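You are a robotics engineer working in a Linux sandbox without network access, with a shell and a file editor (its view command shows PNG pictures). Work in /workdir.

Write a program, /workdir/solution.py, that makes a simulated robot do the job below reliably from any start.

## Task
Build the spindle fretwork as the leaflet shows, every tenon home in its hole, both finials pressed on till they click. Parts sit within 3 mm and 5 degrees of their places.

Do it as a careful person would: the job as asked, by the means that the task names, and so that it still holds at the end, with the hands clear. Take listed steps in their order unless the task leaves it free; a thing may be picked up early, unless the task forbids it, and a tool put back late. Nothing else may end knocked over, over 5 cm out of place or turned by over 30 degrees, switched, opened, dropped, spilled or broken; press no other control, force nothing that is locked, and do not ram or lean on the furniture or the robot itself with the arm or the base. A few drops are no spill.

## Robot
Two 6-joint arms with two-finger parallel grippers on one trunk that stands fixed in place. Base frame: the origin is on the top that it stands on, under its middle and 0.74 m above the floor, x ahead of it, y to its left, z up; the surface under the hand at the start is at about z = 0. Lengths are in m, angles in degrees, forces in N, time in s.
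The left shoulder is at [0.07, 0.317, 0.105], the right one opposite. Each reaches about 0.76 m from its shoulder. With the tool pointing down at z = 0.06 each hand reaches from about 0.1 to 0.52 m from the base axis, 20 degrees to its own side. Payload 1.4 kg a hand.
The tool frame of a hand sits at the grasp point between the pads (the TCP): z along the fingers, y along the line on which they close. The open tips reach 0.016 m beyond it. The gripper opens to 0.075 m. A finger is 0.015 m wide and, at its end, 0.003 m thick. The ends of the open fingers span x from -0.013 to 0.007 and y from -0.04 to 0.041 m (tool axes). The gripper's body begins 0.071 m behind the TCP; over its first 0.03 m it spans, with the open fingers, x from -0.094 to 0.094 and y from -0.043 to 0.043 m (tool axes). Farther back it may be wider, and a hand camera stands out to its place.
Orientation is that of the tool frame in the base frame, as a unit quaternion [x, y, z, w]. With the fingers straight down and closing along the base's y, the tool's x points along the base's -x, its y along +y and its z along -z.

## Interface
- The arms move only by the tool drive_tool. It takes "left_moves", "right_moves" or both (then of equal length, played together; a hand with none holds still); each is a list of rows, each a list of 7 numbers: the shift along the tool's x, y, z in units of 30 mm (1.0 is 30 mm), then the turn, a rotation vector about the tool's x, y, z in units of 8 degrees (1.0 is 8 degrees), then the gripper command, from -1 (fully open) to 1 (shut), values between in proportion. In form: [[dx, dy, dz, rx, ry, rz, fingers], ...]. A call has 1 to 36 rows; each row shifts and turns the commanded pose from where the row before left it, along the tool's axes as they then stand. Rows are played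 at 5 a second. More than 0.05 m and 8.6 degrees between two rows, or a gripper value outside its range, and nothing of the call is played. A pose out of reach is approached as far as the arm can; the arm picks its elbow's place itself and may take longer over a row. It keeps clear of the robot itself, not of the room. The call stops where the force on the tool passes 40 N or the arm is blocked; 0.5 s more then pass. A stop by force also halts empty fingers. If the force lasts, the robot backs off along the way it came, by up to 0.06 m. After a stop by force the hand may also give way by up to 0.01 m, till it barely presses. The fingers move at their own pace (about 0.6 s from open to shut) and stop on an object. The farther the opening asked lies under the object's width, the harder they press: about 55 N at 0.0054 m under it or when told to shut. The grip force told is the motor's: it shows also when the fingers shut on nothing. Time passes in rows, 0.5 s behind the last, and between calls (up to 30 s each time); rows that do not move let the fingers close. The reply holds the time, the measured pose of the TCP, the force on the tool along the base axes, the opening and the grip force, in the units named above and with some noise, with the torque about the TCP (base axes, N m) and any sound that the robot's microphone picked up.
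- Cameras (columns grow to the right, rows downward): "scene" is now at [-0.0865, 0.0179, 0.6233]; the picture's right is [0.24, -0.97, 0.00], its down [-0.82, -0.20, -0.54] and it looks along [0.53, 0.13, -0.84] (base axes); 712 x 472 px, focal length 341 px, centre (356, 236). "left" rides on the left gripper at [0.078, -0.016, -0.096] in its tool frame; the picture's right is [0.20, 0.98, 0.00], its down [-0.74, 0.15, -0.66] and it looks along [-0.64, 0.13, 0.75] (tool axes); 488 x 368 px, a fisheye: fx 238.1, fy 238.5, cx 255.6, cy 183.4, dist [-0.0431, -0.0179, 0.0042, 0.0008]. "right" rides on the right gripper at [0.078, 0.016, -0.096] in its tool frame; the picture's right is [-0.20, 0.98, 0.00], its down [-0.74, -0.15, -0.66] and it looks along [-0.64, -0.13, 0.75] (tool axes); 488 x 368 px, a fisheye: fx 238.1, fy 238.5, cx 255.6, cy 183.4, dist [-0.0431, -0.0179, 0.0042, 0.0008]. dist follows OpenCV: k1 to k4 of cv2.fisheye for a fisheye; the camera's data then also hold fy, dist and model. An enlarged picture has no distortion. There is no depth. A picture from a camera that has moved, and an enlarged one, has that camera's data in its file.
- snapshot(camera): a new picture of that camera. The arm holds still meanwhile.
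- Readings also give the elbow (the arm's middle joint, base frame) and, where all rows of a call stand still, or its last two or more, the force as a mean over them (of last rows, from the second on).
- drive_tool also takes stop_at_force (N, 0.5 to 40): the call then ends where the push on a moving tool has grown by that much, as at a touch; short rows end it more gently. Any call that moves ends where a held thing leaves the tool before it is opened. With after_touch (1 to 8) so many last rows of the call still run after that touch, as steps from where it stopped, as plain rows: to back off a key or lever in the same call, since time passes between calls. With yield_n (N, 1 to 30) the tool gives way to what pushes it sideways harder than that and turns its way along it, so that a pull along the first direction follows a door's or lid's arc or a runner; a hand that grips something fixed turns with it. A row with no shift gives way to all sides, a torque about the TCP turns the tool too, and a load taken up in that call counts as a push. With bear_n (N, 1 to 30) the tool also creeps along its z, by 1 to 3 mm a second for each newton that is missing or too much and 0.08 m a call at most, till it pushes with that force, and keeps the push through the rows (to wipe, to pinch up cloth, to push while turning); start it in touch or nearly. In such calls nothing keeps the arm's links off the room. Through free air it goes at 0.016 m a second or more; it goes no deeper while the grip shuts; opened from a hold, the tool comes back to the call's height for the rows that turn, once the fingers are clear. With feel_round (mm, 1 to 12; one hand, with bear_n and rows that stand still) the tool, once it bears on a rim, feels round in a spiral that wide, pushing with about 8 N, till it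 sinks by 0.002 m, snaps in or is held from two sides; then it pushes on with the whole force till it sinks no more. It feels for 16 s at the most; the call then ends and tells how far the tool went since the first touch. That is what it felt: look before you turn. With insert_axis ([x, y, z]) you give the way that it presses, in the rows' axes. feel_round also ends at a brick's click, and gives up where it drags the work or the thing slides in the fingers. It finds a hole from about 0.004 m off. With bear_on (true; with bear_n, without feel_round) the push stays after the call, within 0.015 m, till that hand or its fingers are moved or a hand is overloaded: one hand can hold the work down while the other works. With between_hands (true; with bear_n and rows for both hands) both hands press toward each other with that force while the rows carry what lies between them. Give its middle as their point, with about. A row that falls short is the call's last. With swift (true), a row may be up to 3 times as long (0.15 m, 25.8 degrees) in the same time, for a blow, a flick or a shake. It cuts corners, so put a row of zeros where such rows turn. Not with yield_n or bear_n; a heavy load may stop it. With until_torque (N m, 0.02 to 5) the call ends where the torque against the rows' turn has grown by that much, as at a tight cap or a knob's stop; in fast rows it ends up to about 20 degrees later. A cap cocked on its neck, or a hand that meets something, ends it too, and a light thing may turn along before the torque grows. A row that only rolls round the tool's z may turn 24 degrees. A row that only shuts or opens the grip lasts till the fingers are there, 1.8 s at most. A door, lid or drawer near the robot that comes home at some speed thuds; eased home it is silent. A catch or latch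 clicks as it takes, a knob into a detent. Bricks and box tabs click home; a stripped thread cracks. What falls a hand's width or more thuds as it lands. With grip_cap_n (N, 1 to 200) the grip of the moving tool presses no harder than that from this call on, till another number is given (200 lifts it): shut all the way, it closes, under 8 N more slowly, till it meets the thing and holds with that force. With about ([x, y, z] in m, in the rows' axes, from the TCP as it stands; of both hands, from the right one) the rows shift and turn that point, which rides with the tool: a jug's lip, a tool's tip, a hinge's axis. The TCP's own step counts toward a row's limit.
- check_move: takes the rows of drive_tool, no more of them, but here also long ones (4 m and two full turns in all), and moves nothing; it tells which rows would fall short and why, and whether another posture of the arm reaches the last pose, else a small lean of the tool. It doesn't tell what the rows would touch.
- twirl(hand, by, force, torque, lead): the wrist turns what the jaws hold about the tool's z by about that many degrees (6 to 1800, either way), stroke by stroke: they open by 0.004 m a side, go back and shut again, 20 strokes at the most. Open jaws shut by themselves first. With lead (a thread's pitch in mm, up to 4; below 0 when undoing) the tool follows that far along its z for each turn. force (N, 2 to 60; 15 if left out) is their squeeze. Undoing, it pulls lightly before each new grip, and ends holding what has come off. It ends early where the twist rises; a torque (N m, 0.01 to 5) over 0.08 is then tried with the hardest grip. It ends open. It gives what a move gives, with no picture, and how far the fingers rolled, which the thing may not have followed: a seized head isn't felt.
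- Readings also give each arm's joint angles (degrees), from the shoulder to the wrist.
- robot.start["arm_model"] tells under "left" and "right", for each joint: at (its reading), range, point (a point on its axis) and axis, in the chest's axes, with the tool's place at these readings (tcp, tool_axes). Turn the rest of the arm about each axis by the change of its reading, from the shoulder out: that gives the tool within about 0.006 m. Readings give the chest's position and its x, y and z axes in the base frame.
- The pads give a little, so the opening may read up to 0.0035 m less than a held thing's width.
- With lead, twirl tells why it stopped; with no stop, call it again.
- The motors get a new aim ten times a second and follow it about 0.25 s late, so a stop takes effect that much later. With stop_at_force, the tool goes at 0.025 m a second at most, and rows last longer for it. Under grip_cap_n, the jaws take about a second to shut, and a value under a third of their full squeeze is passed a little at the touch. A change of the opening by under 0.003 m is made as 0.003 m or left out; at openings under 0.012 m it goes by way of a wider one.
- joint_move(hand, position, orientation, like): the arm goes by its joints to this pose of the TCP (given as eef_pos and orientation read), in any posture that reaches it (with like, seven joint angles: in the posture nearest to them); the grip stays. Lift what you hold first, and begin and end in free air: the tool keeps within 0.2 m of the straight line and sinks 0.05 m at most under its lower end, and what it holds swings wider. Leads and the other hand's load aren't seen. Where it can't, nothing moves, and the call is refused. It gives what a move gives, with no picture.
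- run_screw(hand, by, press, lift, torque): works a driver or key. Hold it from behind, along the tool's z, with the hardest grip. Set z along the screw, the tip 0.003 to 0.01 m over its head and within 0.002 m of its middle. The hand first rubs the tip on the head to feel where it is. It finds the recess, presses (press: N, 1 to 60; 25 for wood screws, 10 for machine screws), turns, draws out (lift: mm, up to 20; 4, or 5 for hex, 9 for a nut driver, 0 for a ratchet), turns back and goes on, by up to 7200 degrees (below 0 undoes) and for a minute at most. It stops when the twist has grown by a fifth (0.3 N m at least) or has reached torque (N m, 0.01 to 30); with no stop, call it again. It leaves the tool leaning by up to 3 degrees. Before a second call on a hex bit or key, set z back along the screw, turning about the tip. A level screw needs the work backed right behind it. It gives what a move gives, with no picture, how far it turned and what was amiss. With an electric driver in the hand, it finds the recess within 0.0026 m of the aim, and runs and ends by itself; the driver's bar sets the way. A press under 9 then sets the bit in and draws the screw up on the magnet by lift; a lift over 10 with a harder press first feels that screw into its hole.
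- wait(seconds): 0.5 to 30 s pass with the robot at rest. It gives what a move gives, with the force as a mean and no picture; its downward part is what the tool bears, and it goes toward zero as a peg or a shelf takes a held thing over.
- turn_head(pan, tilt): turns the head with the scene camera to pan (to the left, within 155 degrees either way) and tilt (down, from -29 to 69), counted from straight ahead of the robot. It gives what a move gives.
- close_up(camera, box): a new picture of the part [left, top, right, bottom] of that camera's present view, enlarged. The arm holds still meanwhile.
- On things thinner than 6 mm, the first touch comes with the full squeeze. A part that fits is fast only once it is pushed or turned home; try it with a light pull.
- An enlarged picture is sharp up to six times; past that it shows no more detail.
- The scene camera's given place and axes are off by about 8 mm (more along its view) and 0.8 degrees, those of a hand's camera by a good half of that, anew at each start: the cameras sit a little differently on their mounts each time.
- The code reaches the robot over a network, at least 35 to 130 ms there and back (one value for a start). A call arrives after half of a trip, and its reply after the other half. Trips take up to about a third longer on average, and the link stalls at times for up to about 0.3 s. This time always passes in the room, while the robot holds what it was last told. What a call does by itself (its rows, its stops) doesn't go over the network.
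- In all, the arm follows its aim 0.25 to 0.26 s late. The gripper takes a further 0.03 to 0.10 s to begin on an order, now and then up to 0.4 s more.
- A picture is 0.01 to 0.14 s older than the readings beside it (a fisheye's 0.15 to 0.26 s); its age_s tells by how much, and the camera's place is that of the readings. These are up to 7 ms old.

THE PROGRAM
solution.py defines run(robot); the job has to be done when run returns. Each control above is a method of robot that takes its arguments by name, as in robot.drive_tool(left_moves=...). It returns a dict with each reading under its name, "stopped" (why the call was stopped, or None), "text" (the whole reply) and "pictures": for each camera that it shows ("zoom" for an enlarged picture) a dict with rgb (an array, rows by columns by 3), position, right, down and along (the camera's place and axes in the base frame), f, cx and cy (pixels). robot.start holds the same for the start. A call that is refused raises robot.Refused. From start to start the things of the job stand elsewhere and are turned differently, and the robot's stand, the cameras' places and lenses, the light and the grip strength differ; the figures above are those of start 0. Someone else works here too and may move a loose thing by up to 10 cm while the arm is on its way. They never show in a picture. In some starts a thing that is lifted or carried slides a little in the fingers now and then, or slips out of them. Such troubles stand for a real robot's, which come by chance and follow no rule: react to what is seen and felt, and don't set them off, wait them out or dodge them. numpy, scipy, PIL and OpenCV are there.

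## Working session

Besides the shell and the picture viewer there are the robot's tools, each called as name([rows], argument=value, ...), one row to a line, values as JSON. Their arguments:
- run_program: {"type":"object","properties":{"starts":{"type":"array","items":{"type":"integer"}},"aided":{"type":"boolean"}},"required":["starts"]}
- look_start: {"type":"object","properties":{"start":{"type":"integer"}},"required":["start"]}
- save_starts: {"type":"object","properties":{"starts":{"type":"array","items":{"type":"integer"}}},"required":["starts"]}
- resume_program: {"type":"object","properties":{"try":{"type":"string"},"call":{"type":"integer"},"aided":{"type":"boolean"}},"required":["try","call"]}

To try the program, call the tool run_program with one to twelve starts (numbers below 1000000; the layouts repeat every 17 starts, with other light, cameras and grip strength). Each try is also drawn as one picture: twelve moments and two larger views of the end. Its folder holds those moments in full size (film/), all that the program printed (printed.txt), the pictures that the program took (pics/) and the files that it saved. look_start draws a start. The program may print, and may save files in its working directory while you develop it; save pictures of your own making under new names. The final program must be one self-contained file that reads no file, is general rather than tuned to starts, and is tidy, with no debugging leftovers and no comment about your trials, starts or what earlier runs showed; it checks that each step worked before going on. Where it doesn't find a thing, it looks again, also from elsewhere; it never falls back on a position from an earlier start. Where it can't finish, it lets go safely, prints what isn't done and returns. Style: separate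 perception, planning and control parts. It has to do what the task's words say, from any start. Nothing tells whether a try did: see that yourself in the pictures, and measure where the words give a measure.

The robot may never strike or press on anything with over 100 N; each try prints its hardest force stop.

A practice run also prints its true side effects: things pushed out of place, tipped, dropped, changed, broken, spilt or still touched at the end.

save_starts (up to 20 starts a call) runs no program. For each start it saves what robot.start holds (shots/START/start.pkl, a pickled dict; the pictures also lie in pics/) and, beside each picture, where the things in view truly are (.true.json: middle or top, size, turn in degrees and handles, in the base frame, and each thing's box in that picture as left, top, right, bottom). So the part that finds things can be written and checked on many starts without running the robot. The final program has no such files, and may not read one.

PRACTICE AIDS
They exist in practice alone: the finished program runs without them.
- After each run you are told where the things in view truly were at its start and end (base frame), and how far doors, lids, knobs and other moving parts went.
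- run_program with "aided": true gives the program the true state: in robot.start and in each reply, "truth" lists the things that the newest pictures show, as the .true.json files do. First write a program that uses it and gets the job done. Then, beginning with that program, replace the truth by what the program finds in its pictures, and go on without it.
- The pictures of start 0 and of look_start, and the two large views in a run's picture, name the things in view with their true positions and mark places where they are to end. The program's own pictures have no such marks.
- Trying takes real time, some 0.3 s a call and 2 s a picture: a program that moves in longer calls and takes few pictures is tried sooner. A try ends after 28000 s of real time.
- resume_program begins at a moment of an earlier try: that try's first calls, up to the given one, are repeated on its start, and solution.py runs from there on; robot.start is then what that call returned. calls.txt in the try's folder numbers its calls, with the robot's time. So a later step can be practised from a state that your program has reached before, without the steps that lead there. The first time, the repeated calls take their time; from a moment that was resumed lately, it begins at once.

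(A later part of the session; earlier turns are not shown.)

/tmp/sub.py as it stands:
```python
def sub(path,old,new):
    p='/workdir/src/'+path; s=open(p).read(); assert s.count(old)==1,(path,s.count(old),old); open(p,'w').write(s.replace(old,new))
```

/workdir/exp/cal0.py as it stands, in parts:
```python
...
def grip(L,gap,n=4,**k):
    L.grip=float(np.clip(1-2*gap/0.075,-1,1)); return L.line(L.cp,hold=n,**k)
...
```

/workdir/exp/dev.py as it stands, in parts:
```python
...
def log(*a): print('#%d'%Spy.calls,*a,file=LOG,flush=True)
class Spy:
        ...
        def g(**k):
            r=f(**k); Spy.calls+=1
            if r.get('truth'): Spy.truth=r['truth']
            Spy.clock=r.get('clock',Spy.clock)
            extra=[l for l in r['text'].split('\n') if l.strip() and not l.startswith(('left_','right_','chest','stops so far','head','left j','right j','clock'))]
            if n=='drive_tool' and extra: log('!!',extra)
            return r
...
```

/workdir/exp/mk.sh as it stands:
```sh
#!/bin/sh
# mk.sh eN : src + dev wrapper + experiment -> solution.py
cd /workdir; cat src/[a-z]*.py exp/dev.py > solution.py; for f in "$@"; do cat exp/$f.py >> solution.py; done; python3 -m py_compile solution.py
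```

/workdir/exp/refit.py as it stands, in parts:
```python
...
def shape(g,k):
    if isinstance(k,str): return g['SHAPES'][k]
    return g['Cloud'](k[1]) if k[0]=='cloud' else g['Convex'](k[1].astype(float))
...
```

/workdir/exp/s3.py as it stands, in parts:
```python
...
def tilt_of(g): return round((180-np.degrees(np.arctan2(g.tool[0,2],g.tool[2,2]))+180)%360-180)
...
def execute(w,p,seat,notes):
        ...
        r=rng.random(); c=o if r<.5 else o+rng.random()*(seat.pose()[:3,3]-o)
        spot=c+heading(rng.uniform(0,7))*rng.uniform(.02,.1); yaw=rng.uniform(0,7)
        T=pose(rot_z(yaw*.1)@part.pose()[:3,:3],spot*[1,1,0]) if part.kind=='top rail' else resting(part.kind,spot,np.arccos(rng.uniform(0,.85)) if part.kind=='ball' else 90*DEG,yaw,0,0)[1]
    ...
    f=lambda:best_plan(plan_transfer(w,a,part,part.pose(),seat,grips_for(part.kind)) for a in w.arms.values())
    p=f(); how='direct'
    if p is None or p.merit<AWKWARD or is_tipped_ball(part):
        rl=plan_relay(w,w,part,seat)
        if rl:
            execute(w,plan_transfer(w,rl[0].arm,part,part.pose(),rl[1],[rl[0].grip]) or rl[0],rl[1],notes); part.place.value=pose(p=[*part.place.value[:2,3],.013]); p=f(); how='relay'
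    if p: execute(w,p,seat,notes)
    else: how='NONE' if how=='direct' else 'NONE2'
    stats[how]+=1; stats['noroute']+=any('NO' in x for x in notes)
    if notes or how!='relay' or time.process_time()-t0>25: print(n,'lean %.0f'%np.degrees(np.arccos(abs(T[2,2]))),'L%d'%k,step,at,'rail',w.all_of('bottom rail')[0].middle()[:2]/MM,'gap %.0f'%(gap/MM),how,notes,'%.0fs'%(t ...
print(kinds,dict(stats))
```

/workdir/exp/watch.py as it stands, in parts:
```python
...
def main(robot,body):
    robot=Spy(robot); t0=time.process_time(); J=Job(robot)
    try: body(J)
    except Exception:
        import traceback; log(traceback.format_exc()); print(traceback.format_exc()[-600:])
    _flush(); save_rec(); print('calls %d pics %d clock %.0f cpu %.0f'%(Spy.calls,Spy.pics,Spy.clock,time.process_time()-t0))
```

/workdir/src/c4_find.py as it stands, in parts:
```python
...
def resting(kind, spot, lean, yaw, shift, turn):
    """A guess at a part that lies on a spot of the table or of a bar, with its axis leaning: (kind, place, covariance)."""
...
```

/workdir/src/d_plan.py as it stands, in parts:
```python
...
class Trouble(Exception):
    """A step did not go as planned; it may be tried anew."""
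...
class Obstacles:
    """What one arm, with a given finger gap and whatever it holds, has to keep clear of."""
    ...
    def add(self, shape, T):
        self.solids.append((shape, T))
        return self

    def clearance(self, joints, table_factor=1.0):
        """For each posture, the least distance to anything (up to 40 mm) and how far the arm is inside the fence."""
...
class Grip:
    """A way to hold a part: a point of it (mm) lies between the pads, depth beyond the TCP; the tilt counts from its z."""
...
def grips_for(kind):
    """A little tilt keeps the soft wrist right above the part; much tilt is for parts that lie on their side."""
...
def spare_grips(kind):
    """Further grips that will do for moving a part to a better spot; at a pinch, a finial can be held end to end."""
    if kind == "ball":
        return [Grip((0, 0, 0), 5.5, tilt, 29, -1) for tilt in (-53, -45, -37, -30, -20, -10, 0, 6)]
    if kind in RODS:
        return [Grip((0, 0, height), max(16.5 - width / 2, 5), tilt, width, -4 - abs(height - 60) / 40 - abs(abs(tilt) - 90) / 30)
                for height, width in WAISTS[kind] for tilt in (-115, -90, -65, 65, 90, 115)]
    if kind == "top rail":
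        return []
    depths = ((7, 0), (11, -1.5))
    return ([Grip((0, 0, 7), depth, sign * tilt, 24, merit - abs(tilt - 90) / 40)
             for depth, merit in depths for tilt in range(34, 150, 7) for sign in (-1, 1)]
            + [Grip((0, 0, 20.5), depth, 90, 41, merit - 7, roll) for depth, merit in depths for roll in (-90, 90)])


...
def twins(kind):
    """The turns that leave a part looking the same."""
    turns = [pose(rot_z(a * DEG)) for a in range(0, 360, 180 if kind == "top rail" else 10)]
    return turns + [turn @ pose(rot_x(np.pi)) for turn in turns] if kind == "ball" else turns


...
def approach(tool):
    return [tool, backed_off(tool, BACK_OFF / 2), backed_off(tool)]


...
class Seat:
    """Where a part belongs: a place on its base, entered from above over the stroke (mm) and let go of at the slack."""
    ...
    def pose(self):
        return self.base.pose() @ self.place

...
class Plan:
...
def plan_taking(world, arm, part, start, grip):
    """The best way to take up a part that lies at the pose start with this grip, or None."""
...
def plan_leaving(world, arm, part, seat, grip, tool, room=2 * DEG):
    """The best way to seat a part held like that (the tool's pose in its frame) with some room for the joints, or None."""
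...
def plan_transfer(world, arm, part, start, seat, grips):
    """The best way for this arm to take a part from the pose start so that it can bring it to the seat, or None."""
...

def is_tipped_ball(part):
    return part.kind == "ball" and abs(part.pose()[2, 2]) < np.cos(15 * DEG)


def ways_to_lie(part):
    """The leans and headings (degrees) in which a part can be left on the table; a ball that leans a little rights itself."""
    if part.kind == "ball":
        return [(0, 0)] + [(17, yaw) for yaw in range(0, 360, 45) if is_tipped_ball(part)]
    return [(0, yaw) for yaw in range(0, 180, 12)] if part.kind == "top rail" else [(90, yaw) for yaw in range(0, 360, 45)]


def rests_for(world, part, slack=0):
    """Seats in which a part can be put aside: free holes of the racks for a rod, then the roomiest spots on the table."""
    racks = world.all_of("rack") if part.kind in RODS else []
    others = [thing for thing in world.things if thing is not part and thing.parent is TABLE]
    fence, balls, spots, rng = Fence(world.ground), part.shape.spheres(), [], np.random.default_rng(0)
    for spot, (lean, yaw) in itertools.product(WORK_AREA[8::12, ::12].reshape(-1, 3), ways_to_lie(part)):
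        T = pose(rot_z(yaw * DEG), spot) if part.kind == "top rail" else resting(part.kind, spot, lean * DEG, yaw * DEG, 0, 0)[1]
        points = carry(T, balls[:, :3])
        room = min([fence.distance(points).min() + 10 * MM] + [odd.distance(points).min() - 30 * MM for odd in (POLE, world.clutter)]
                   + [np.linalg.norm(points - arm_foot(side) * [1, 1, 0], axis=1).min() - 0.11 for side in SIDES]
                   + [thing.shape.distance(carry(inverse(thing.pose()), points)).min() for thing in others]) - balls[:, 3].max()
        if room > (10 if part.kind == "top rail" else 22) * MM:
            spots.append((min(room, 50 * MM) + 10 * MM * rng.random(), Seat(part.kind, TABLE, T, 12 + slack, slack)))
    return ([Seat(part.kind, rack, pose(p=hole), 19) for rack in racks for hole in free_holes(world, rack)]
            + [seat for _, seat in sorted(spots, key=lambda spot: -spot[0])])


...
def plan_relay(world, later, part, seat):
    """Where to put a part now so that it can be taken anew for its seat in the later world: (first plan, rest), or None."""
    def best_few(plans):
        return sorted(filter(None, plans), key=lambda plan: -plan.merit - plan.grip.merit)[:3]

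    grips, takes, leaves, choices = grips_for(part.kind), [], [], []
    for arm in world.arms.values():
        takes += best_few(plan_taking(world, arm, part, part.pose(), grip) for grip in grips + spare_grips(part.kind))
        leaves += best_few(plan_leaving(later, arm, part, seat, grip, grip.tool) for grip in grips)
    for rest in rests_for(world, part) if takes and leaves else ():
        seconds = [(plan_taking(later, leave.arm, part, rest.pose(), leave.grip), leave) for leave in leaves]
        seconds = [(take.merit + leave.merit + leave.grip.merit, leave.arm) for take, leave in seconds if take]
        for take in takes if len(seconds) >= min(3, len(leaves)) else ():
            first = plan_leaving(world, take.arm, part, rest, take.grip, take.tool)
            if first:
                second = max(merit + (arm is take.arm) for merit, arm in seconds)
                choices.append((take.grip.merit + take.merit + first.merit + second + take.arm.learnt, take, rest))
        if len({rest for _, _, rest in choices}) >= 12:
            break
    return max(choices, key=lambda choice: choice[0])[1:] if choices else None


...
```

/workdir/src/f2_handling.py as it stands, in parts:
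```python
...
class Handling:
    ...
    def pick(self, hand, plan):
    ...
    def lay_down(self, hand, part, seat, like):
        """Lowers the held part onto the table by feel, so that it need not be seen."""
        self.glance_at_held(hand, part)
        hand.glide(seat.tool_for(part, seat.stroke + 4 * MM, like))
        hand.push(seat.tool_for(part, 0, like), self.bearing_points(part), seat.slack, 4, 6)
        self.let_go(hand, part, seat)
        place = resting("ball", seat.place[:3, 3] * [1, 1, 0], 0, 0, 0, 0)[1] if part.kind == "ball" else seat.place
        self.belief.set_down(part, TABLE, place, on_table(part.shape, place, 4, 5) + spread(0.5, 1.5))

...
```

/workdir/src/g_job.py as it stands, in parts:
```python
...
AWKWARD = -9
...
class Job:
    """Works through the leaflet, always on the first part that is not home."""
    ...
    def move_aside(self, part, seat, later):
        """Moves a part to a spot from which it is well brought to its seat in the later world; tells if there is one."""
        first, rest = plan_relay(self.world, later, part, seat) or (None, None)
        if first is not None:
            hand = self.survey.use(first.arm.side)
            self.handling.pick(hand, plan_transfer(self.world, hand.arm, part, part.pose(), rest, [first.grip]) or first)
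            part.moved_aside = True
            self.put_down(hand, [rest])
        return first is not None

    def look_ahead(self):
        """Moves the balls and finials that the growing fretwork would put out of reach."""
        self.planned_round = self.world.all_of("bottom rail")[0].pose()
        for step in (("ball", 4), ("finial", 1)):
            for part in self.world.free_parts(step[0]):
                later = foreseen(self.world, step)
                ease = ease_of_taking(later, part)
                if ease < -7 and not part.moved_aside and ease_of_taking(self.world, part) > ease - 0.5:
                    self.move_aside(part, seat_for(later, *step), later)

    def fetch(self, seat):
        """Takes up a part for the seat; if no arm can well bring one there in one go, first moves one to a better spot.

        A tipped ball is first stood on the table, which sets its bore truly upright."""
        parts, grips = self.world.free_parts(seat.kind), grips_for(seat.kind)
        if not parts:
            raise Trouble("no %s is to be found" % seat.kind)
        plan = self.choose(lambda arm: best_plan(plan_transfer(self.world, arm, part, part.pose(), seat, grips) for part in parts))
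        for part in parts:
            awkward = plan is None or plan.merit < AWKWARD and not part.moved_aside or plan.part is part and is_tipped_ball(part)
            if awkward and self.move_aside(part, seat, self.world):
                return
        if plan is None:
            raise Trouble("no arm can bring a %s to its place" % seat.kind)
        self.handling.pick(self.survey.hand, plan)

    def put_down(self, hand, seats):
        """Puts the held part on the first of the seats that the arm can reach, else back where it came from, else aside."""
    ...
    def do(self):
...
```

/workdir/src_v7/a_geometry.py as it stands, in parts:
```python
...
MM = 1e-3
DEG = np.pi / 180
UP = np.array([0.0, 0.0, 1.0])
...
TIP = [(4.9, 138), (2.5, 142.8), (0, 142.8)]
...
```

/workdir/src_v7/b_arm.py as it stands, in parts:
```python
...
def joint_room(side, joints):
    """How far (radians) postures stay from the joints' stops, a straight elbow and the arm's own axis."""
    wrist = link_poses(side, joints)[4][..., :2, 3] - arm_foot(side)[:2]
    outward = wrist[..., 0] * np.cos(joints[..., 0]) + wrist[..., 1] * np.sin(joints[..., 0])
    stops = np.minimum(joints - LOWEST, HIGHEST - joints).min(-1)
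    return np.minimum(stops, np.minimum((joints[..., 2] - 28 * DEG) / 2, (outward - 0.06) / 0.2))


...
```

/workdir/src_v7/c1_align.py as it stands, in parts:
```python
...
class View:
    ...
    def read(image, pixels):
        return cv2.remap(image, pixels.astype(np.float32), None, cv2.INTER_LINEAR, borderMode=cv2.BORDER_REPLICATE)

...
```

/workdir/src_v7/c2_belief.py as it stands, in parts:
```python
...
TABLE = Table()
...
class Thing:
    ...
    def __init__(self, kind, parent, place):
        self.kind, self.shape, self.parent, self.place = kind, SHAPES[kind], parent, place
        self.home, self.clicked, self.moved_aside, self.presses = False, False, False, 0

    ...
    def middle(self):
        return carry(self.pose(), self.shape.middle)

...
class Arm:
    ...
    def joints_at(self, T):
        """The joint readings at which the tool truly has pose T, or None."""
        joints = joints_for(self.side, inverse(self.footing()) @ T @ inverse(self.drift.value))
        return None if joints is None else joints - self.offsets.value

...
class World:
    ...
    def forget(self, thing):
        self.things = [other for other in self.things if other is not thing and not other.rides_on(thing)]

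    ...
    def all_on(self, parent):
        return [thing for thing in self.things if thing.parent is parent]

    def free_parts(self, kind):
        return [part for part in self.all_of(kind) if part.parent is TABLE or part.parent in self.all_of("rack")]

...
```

```bash
cd /workdir/exp && sed -i 's/spot=c+heading(rng.uniform(0,7))\*rng.uniform(.02,.1);/spot=(c+heading(rng.uniform(0,7))*rng.uniform(.02,.1))*[1,1,0];/' s3.py && sed -i "s/if notes or how!='relay' or time.process_time()-t0>25/if notes or 'NONE' in how or how=='direct' and part.kind=='ball'/" s3.py && grep -c '\*\[1,1,0\];' s3.py
(OMP_NUM_THREADS=1 timeout 2400 python s3.py ball 40 0 > /tmp/s3a.txt 2>&1 &) ; (OMP_NUM_THREADS=1 timeout 2400 python s3.py finial 25 100 > /tmp/s3b.txt 2>&1; OMP_NUM_THREADS=1 timeout 2400 python s3.py rod 25 200 > /tmp/s3c.txt 2>&1 ) ; sleep 10; cat /tmp/s3a.txt /tmp/s3b.txt /tmp/s3c.txt | cut -c1-200
```

```text
1
0 lean 73 L0 ('ball', 2) [ 294. -201.   15.] rail [311. 213.] gap 99 NONE [] 1s
1 lean 60 L1 ('ball', 6) [537. 276.  15.] rail [282.  98.] gap 25 direct [] 82s
6 lean 41 L6 ('ball', 2) [179. 241.  15.] rail [318. 110.] gap 83 NONE [] 1s
100 lean 90 L15 ('finial', 7) [456. 520.  12.] rail [281. 192.] gap 73 NONE2 [] 8s
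104 lean 90 L2 ('finial', 7) [153. 188.  12.] rail [359. 188.] gap 143 NONE2 [] 8s
106 lean 90 L4 ('finial', 1) [160. 269.  12.] rail [311. 192.] gap 101 NONE2 [] 15s
108 lean 90 L6 ('finial', 7) [531. 154.  12.] rail [318. 110.] gap 153 NONE2 [] 8s
109 lean 90 L7 ('finial', 7) [221. 150.  12.] rail [305.  68.] gap 20 NONE2 [] 10s
110 lean 90 L8 ('finial', 1) [174. 244.  12.] rail [309.  97.] gap 48 NONE2 [] 9s
116 lean 90 L14 ('finial', 7) [111. 189.  12.] rail [337. 111.] gap 166 NONE2 [] 8s
117 lean 90 L15 ('finial', 7) [175. 214.  12.] rail [281. 192.] gap 47 NONE2 [] 9s
121 lean 90 L2 ('finial', 7) [217. 281.  12.] rail [359. 188.] gap 80 NONE2 [] 9s
122 lean 90 L3 ('finial', 1) [151. 259.  12.] rail [254. 268.] gap 54 NONE2 [] 10s
123 lean 90 L4 ('finial', 1) [260. 412.  12.] rail [311. 192.] gap 21 NONE2 ['carry 14s'] 20s
['finial'] {'rt': 116.06103490400004, 'NONE2': 11, 'noroute': 0, 'direct': 14}
201 lean 90 L14 ('high dowel', 4) [365. -83.  10.] rail [337. 111.] gap 10 NONE [] 4s
202 lean 90 L15 ('low dowel', 2) [199. 212.  10.] rail [281. 192.] gap 19 NONE [] 4s
203 lean 90 L16 ('post', 7) [309. 555.  14.] rail [270. 187.] gap 45 NONE [] 3s
217 lean 90 L13 ('spindle', 3) [ 252. -249.   12.] rail [309. 116.] gap 16 NONE [] 4s
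221 lean 90 L0 ('post', 7) [316. 501.  14.] rail [311. 213.] gap 14 NONE [] 1s
['rod'] {'rt': 121.3650478080001, 'direct': 6, 'noroute': 0, 'NONE': 5, 'relay': 14}
```

```bash
cd /workdir && for d in runs/025_* runs/026_* runs/028_* runs/030_* runs/032_*; do awk -v d=$d '/ (pick|put|press) (left|right) /{last=$0} /TROUBLE.*(left the tool|not in the fingers)/{split(last,a," "); print d, $1, a[2], a[4], a[5], substr($0,index($0,"TROUBLE")+8,40)}' $d/log.txt; done | cut -c1-130; cat /tmp/s3a.txt | cut -c1-160
```

```text
runs/025_start3 #498 put ball tilt25 in travel_to the left arm was stopped: s
runs/028_start37 #49 pick post tilt16 in pick the left arm was stopped: stoppe
runs/028_start38 #536 put finial tilt90 in travel_to the left arm was stopped: s
runs/028_start38 #658 put finial tilt90 in travel_to the left arm was stopped: s
runs/030_start49 #702 put finial tilt-70 in travel_to the left arm was stopped: s
runs/030_start51 #488 press ball tilt11 in press the left arm was stopped: stopp
runs/030_start56 #482 press ball tilt37 in reaim the left arm was stopped: stopp
runs/030_start60 #396 put ball tilt30 in sight_held the ball is not in the fin
runs/032_start65 #685 put finial tilt90 in sight_held the finial is not in the f
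runs/032_start66 #350 put ball tilt20 in travel_to the left arm was stopped: s
0 lean 73 L0 ('ball', 2) [ 294. -201.   15.] rail [311. 213.] gap 99 NONE [] 1s
1 lean 60 L1 ('ball', 6) [537. 276.  15.] rail [282.  98.] gap 25 direct [] 82s
6 lean 41 L6 ('ball', 2) [179. 241.  15.] rail [318. 110.] gap 83 NONE [] 1s
```

```bash
cd /workdir/exp && sed -i "s/part.place.value=pose(p=\[\*part.place.value\[:2,3\],.013\]);/part.place.value=pose(p=[*part.place.value[:2,3],.013]) if part.kind=='ball' else part.place.value;/" s3.py && cat > b4.py <<'EOF'
src=open('s3.py').read().split("    f=lambda:best_plan")[0]
exec(src+'''
    print(at,np.degrees(np.arccos(T[2,2])),T[:3,2]*100,[(x.kind,x.middle()/MM) for x in w.things if np.linalg.norm(x.middle()-part.middle())<.15])
    for a in w.arms.values():
        print(a.side,[(tilt_of(g),round(p.merit,1)) for g in grips_for('ball')+spare_grips('ball') for p in [plan_taking(w,a,part,part.pose(),g)] if p])
        print('  leaves',[(tilt_of(g),round(p.merit,1)) for g in grips_for('ball') for p in [plan_leaving(w,a,part,seat,g,g.tool)] if p])
''')
EOF
for n in 0 6; do OMP_NUM_THREADS=1 python b4.py ball 1 $n 2>&1 | sed 's/np.float[0-9]*(\([^)]*\))/\1/g' | cut -c1-400; done; cat /tmp/s3a.txt | cut -c1-160
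```

```text
[ 294. -201.   15.] 73.30813387587861 [-50. -82.  29.] [('rack', array([285., -53.,  13.])), ('ball', array([ 294., -201.,   15.]))]
left []
  leaves [(12, -1.2), (16, -1.1), (20, -1.1), (25, -1.0), (30, -1.0), (36, -0.9), (45, -0.9), (55, -0.9), (62, -1.1), (70, -1.7), (80, -2.0)]
right []
  leaves [(80, -3.1), (90, -3.0)]
[179. 241.  15.] 41.06892491170297 [-64.  14.  75.] [('ball', array([179., 241.,  15.]))]
left []
  leaves [(12, -0.9), (16, -1.0), (20, -1.0), (25, -1.1), (30, -1.1), (36, -1.1), (45, -1.1), (55, -1.2), (62, -1.4), (70, -1.6), (80, -1.9)]
right []
  leaves [(45, -1.0), (55, -1.0), (62, -1.0), (70, -2.2), (80, -2.4), (90, -2.5)]
0 lean 73 L0 ('ball', 2) [ 294. -201.   15.] rail [311. 213.] gap 99 NONE [] 1s
1 lean 60 L1 ('ball', 6) [537. 276.  15.] rail [282.  98.] gap 25 direct [] 82s
6 lean 41 L6 ('ball', 2) [179. 241.  15.] rail [318. 110.] gap 83 NONE [] 1s
18 lean 70 L1 ('ball', 2) [191. 112.  15.] rail [282.  98.] gap 35 NONE [] 56s
```

```bash
cd /workdir/exp && cat > b4.py <<'EOF'
src=open('s3.py').read().split("    f=lambda:best_plan")[0]
exec(src+'''
    a=w.arms[sys.argv[4]]
    U=pose(p=T[:3,3]*[1,1,0]+.013*UP)
    print('upright',[(tilt_of(g),round(p.merit,1)) for g in grips_for('ball')+spare_grips('ball') for p in [plan_taking(w,a,part,U,g)] if p])
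    for g in grips_for('ball')[::2]+spare_grips('ball')[:2]:
        ob=Obstacles(w,a,g.opening,loaded=False,ignore=[part]).add(part.shape,T); res=[]
        for turn in twins('ball'):
            tool=T@turn@g.tool
            if tool[2,2]<-.7:
                J=[a.joints_at(x) for x in approach(tool)]
                res.append((round(np.degrees(np.arccos(-tool[2,2]))),None if any(j is None for j in J) else (round(joint_room(a.side,np.array(J)).min()/DEG),round(ob.clearance(np.array(J),4.)[0].min()/MM,1))))
        print(tilt_of(g),sorted(res,key=lambda r:r[0])[:5])
''')
EOF
OMP_NUM_THREADS=1 python b4.py ball 1 0 right 2>&1 | sed 's/np.float[0-9]*(\([^)]*\))/\1/g' | cut -c1-300;  OMP_NUM_THREADS=1 python b4.py ball 1 6 left 2>&1 | sed 's/np.float[0-9]*(\([^)]*\))/\1/g' | cut -c1-300; cat ../src/b_arm.py | sed -n 1,130p | grep -n "LIMIT\|RANGE" | head
```

```text
upright [(-30, -4.1), (-20, -2.4), (-10, -2.0), (0, -3.3)]
12 []
20 []
30 [(43, (-10, -29.4)), (44, (-6, -29.6)), (44, (-14, -29.6))]
45 [(28, (-15, -21.5)), (30, (-13, -22.3)), (30, (-17, -22.3)), (33, (-11, -24.3)), (33, (-18, -24.3))]
62 [(11, (-23, -13.7)), (15, (-23, -13.9)), (15, (-22, -15.4)), (22, (-25, -14.6)), (22, (-21, -15.5))]
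80 [(7, (-32, -8.9)), (12, (-37, -8.7)), (12, (-28, -9.6)), (21, (-42, -13.0)), (21, (-25, -13.0))]
-53 [(20, (40, -8.5)), (22, (34, -8.3)), (22, (36, -9.6)), (27, (28, -13.3)), (27, (31, -13.3))]
-45 [(28, (35, -9.5)), (30, (40, -8.8)), (30, (30, -10.3)), (33, (34, -12.6)), (33, (25, -12.7))]
upright [(-37, -1.5), (-30, -1.7), (-20, -1.5), (-10, -1.1), (0, -1.0), (6, -0.9)]
12 [(29, (-6, -53.4)), (29, (-5, -49.7)), (29, (-6, -58.8)), (30, (-5, -51.3)), (30, (-7, -51.6))]
20 [(21, (-7, -58.8)), (22, (-8, -59.2)), (22, (-5, -55.2)), (23, (-9, -55.7)), (23, (-4, -50.5))]
30 [(11, (-16, -64.1)), (12, (-16, -56.7)), (12, (-18, -61.0)), (16, (-22, -48.4)), (16, (-19, -54.7))]
45 [(4, (-38, -45.5)), (8, (-44, -46.9)), (8, (-34, -42.5)), (14, (-51, -45.9)), (14, (-33, -38.6))]
62 [(21, (-47, -14.3)), (22, (-53, -24.4)), (22, (-42, -10.2)), (26, (-65, -23.4)), (26, (-39, -7.5))]
80 [(39, (-52, -30.8)), (40, (-58, -28.4)), (40, (-47, -34.7)), (42, (-63, -29.5)), (42, (-42, -15.0))]
-53 [(12, (22, -26.6)), (14, (21, -29.2)), (14, (22, -20.4)), (19, (20, -8.8)), (19, (22, -28.7))]
-45 [(4, (24, -13.5)), (8, (24, -14.9)), (8, (24, -13.9)), (14, (23, -16.7)), (14, (24, -22.1))]
```

```bash
pkill -f s3.py; cd /tmp && cat > ed3.py <<'EOF'
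from sub import sub
sub('d_plan.py','''        return [Grip((0, 0, 0), 5.5, tilt, 29, -1) for tilt in (-53, -45, -37, -30, -20, -10, 0, 6)]''',
'''        return ([Grip((0, 0, 0), 5.5, tilt, 29, -1) for tilt in (-53, -45, -37, -30, -20, -10, 0, 6)]
                + [Grip((0, 0, 0), 5.5, tilt, 29, -6, roll) for tilt in (45, 65, 85) for roll in (-135, -90, -45, 45, 90, 135)])''')
sub('d_plan.py','''def is_tipped_ball(part):
    return part.kind == "ball" and abs(part.pose()[2, 2]) < np.cos(15 * DEG)


def ways_to_lie(part):
    """The leans and headings (degrees) in which a part can be left on the table; a ball that leans a little rights itself."""
    if part.kind == "ball":
        return [(0, 0)] + [(17, yaw) for yaw in range(0, 360, 45) if is_tipped_ball(part)]
    return [(0, yaw) for yaw in range(0, 180, 12)] if part.kind == "top rail" else [(90, yaw) for yaw in range(0, 360, 45)]
''','''def is_tipped_ball(kind, T):
    """A ball that leans less than this rights itself."""
    return kind == "ball" and abs(T[2, 2]) < np.cos(20 * DEG)


def ways_to_lie(part):
    """The leans and headings (degrees) in which a part can be left on the table."""
    if part.kind == "top rail":
        return [(0, yaw) for yaw in range(0, 180, 12)]
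    if part.kind != "ball":
        return [(90, yaw) for yaw in range(0, 360, 45)]
    leans = (17, np.arccos(abs(part.pose()[2, 2])) / DEG) if is_tipped_ball(part.kind, part.pose()) else ()
    return [(0, 0), *itertools.product(leans, range(0, 360, 45))]
''')
sub('d_plan.py','''            spots.append((min(room, 50 * MM) + 10 * MM * rng.random(), Seat(part.kind, TABLE, T, 12 + slack, slack)))''',
'''            liking = min(room, 50 * MM) + 10 * MM * (rng.random() - is_tipped_ball(part.kind, T))
            spots.append((liking, Seat(part.kind, TABLE, T, 12 + slack, slack)))''')
sub('d_plan.py','''    def best_few(plans):
        return sorted(filter(None, plans), key=lambda plan: -plan.merit - plan.grip.merit)[:3]
''','''    def best_few(plans):
        return sorted(filter(None, plans), key=lambda plan: -plan.merit - plan.grip.merit)[:few]

    few = 11 if is_tipped_ball(part.kind, part.pose()) else 3''')
sub('d_plan.py','''        seconds = [(plan_taking(later, leave.arm, part, rest.pose(), leave.grip), leave) for leave in leaves]
        seconds = [(take.merit + leave.merit + leave.grip.merit, leave.arm) for take, leave in seconds if take]
        for take in takes if len(seconds) >= min(3, len(leaves)) else ():
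            first = plan_leaving(world, take.arm, part, rest, take.grip, take.tool)
            if first:
''','''        firsts = [(plan_leaving(world, take.arm, part, rest, take.grip, take.tool), take) for take in takes]
        seconds = [(plan_taking(later, leave.arm, part, rest.pose(), leave.grip), leave)
                   for leave in leaves if any(first for first, _ in firsts)]
        seconds = [(take.merit + leave.merit + leave.grip.merit, leave.arm) for take, leave in seconds if take]
        for first, take in firsts if len(seconds) >= min(3, len(leaves)) else ():
            if first:
''')
sub('f2_handling.py','''        place = resting("ball", seat.place[:3, 3] * [1, 1, 0], 0, 0, 0, 0)[1] if part.kind == "ball" else seat.place
''','''        place = seat.place
        if part.kind == "ball" and not is_tipped_ball(part.kind, place):
            place = pose(p=place[:3, 3] * [1, 1, 0] - part.shape.low * UP)
''')
sub('g_job.py','''            awkward = plan is None or plan.merit < AWKWARD and not part.moved_aside or plan.part is part and is_tipped_ball(part)
            if awkward and self.move_aside(part, seat, self.world):''','''            tipped = plan and plan.part is part and is_tipped_ball(part.kind, part.pose()) and part.moves < 2
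            if (plan is None or plan.merit < AWKWARD and not part.moves or tipped) and self.move_aside(part, seat, self.world):''')
sub('g_job.py','part.moved_aside = True','part.moves += 1')
sub('g_job.py','not part.moved_aside and ease_of','not part.moves and ease_of')
sub('c2_belief.py','self.home, self.clicked, self.moved_aside, self.presses = False, False, False, 0','self.home, self.clicked, self.moves, self.presses = False, False, 0, 0')
EOF
python ed3.py && cd /workdir/exp && grep -n moved_aside *.py ../src/*.py | cut -c1-80; python - <<'EOF'
s=open('s3.py').read()
a=s.index("    p=f(); how='direct'"); b=s.index("    if p: execute(w,p,seat,notes)")
s=s[:a]+'''    p=f(); how='direct'
    for it in range(3):
        if p is None or p.merit<AWKWARD and not it or is_tipped_ball(part.kind,part.pose()) and it<2:
            rl=plan_relay(w,w,part,seat)
            if not rl: break
            execute(w,plan_transfer(w,rl[0].arm,part,part.pose(),rl[1],[rl[0].grip]) or rl[0],rl[1],notes); how=how.replace('direct','')+'R'
            if part.kind=='ball' and not is_tipped_ball('ball',part.pose()): part.place.value=pose(p=[*part.place.value[:2,3],.013])
            p=f()
    if is_tipped_ball(part.kind,part.pose()): how+='tipped'
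'''+s[b:]
s=s.replace("how='NONE' if how=='direct' else 'NONE2'","how='NONE'+how").replace("how=='direct' and part.kind=='ball'","how!='R' and part.kind=='ball' or time.process_time()-t0>60")
open('s3.py','w').write(s)
EOF
(OMP_NUM_THREADS=1 timeout 2400 python s3.py ball 20 0 > /tmp/s3a.txt 2>&1 &) ; OMP_NUM_THREADS=1 timeout 560 python s3.py finial 25 100 > /tmp/s3b.txt 2>&1; cat /tmp/s3a.txt /tmp/s3b.txt | cut -c1-200
```

```text
0 lean 73 L0 ('ball', 2) [ 294. -201.   15.] rail [311. 213.] gap 99 NONEdirecttipped [] 1s
1 lean 60 L1 ('ball', 6) [537. 276.  15.] rail [282.  98.] gap 25 RR [] 64s
6 lean 41 L6 ('ball', 2) [179. 241.  15.] rail [318. 110.] gap 83 RR [] 70s
123 lean 90 L4 ('finial', 1) [260. 412.  12.] rail [311. 192.] gap 21 R ['carry 17s'] 28s
['finial'] {'rt': 173.40477156100008, 'R': 11, 'noroute': 0, 'direct': 14}
```

```bash
cd /workdir/exp && cat > b4.py <<'EOF'
src=open('s3.py').read().split("    f=lambda:best_plan")[0]
exec(src+'''
    a=w.arms[sys.argv[4]]
    print([(x.kind,x.middle()/MM,round(np.degrees(np.arctan2(x.pose()[1,0],x.pose()[0,0])))) for x in w.all_on(TABLE)])
    g=spare_grips('ball')[0]
    ob=Obstacles(w,a,g.opening,loaded=False,ignore=[part]).add(part.shape,T)
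    tool=min((T@t@g.tool for t in twins('ball')),key=lambda t:t[2,2]); J=np.array([a.joints_at(x) for x in approach(tool)]); S=ob.solids
    print(tool[:3,:3]*100)
    for s in S:
        ob.solids=[s]; c=ob.clearance(J,4.)[0].min()
        if c<.004: print(type(s[0]).__name__,s[1][:3,3]/MM,round(c/MM,1))
''')
EOF
OMP_NUM_THREADS=1 python b4.py ball 1 0 right 2>&1 | sed 's/np.float[0-9]*(\([^)]*\))/\1/g' | cut -c1-600; cat /tmp/s3a.txt
```

```text
[('rack', array([339., 435.,  13.]), -1), ('rack', array([285., -53.,  13.]), 3), ('bottom rail', array([311., 213.,  12.]), -89), ('ball', array([ 294., -201.,   15.]), -122), ('top rail', array([465., 184.,   9.]), -84), ('finial', array([207.,  26.,  12.]), 179), ('finial', array([397., 111.,  12.]), 74)]
[[-49. -85.  18.]
 [-80.  52.  30.]
 [-35.   0. -94.]]
Clutter [0. 0. 0.] -8.5
0 lean 73 L0 ('ball', 2) [ 294. -201.   15.] rail [311. 213.] gap 99 NONEdirecttipped [] 1s
1 lean 60 L1 ('ball', 6) [537. 276.  15.] rail [282.  98.] gap 25 RR [] 64s
6 lean 41 L6 ('ball', 2) [179. 241.  15.] rail [318. 110.] gap 83 RR [] 70s
```

```bash
cd /workdir && cat exp/watch.py | cut -c1-170 | head -60; cat > exp/e42.py <<'EOF'

_adv2=Job.advance
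TIPPED=[]
class Done(Exception): pass
def advance(self,kind,hole):
    if kind=='top rail': raise Done()
    if kind=='ball' and not TIPPED:
        TIPPED.append(1); rng=np.random.default_rng(int(self.world.free_parts('ball')[0].middle()[0]*1e5)); w=self.world
        for k,ball in enumerate(w.free_parts('ball')):
            for _ in range(40):
                lean=rng.uniform(45,83); rest=Seat('ball',TABLE,resting('ball',ball.middle()*[1,1,0],lean*DEG,rng.uniform(0,7),0,0)[1],12,0)
                plan=plan_transfer(w,self.survey.hand.arm,ball,ball.pose(),rest,grips_for('ball')+spare_grips('ball'))
                if plan: break
            if not plan: continue
            log('FORCE TIP',k,round(lean),ball.middle()/MM,rest.place[:3,2]*100)
            self.handling.pick(self.survey.hand,plan); self.put_down(self.survey.hand,[rest])
            if k==1: ball.place.value=pose(p=[*ball.place.value[:2,3],.013])
            else: w.forget(ball)
        raise Trouble('forced tipping done')
    _adv2(self,kind,hole)
Job.advance=advance
MOST_SETBACKS=8
def body(J):
    try: J.do()
    except Done: print('balls done')
def run(robot): main(robot,body)
EOF
sleep 420; cat /tmp/s3a.txt
```

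```text
def wrap(cls,name,before=None,after=None):
    f=getattr(cls,name)
    def g(self,*a,**k):
        if before: before(self,*a,**k)
        try: r=f(self,*a,**k)
        except Trouble as t:
            if not getattr(t,'logged',0): t.logged=1; log('TROUBLE in',name,t)
            raise
        if after: after(r,self,*a,**k)
        return r
    setattr(cls,name,g)
def pl(p): return '%s %s tilt%d w%d merit %.1f at %s'%(p.arm.side,p.part.kind,tilt_of(p.grip),p.grip.width/MM,p.merit,p.part.middle()/MM)
def near_truth(part):
    c=[t for t in Spy.truth if NAMES.get(t['name'])==part.kind]
    if not c: return ''
    t=min(c,key=lambda t:np.linalg.norm(part.middle()-t['centre']))
    return 'TRUE %s tilt %s'%(np.array(t['centre'])/MM,t.get('tilt'))
wrap(Job,'advance',lambda s,k,h:log('== advance',k,h,'t=%.0f'%Spy.clock))
wrap(Job,'get_ready',lambda s:log('== get_ready'),lambda r,s:log('RESULT',compare(s.world,Spy.truth)))
wrap(Job,'review',lambda s:log('== review'),lambda r,s:log('open',r[:3]))
wrap(Job,'move_aside',lambda s,p,seat,l:log('move_aside',p.kind,'early' if l is not s.world else ''))
wrap(Survey,'learn_arm',lambda s,h:log('learn',h.side),lambda r,s,h:show_cal(s.world,h.side))
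wrap(Survey,'search',lambda s,k:log('search',{a:len(s.world.all_of(a)) for a,b in k.items() if len(s.world.all_of(a))<b}))
def _picked(r,s,h,p):
    log('picked gap %.1f'%(h.arm.gap/MM),'off',(carry(p.part.place.value,carry(p.tool,p.grip.contact))-p.grip.contact)/MM,'axis %.1f'%(angle_between(p.part.place.value[:3
wrap(Handling,'pick',lambda s,h,p:log('pick',pl(p)),_picked)
class P: seated=None; steps=[]; seat=None
def _put(s,h,seat,p): P.seat=seat; log('put',pl(p),'->',seat.pose()[:3,3]/MM)
wrap(Handling,'put',_put)
wrap(Handling,'press',lambda s,h,seat,p:log('press',pl(p)))
wrap(Handling,'line_up')
def _held(r,s,h,part,base=TABLE):
    seat=P.seat
    if base is not TABLE: log('  over seat',carry(relative(seat,part),part.ends()).ravel()/MM,'lean %.1f'%(angle_between(seat.pose()[:3,2],part.pose()[:3,2])/DEG),'doubt 
wrap(Handling,'sight_held',None,_held)
wrap(Handling,'judge',None,lambda r,s,v,c,part,seat:log('  judge',c.name,part.kind,r,'h',seat.heights_of(part)/MM,'tip',seat.lean_of(part)[:2]/MM if part.kind in RODS els
def _push0(s,seated,point,end,firm,most,steps=50,gentle_to=0): P.seated,P.point,P.steps=seated,point,[]
wrap(Hand,'push',_push0,lambda r,s,seated,point,end,firm,most,steps=50,gentle_to=0:log('  push end %.1f firm %.0f most %.0f -> %.1f |'%(end/MM,firm,most,r/MM),' '.join(P.
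def _re(r,s,a,b):
    m=s.miss(P.seated,P.point)/MM; m=m[m[:,2].argmax()]; P.steps.append('%.1f:%.0fN(%.0f,%.0f;%.0f)'%(m[2],s.force(),m[0],m[1],angle_between(s.arm.pose()[:3,2],P.seated[:
wrap(Hand,'reaim',None,_re)
wrap(Hand,'travel_to')
wrap(Handling,'thread')
wrap(Survey,'look_closer',lambda s,p:log('look_closer',p.kind,p.middle()/MM))

wrap(Handling,'lower_rail',None,lambda r,s,h,rail,seat,*a:log('  lowered',seat.heights_of(rail)/MM,'at',seat.error_of(rail)[:2,3]/MM,'leans',' '.join('%.1f,%.1f'%tuple(q.
def main(robot,body):
    robot=Spy(robot); t0=time.process_time(); J=Job(robot)
    try: body(J)
    except Exception:
        import traceback; log(traceback.format_exc()); print(traceback.format_exc()[-600:])
    _flush(); save_rec(); print('calls %d pics %d clock %.0f cpu %.0f'%(Spy.calls,Spy.pics,Spy.clock,time.process_time()-t0))
0 lean 73 L0 ('ball', 2) [ 294. -201.   15.] rail [311. 213.] gap 99 NONEdirecttipped [] 1s
1 lean 60 L1 ('ball', 6) [537. 276.  15.] rail [282.  98.] gap 25 RR [] 64s
6 lean 41 L6 ('ball', 2) [179. 241.  15.] rail [318. 110.] gap 83 RR [] 70s
18 lean 70 L1 ('ball', 2) [191. 112.  15.] rail [282.  98.] gap 35 RR [] 49s
['ball'] {'NONEdirecttipped': 1, 'noroute': 0, 'rt': 163.34216061399945, 'RR': 3, 'R': 16}
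```

```bash
cd /workdir && python - <<'EOF'
s=open('exp/e42.py').read()
s=s.replace("            else: w.forget(ball)\n","            else: gone.append(ball)\n        for ball in gone: w.forget(ball)\n").replace("w=self.world\n","w=self.world; gone=[]\n")
open('exp/e42.py','w').write(s)
EOF
sh exp/mk.sh watch e42
```

```text
(no output)
```

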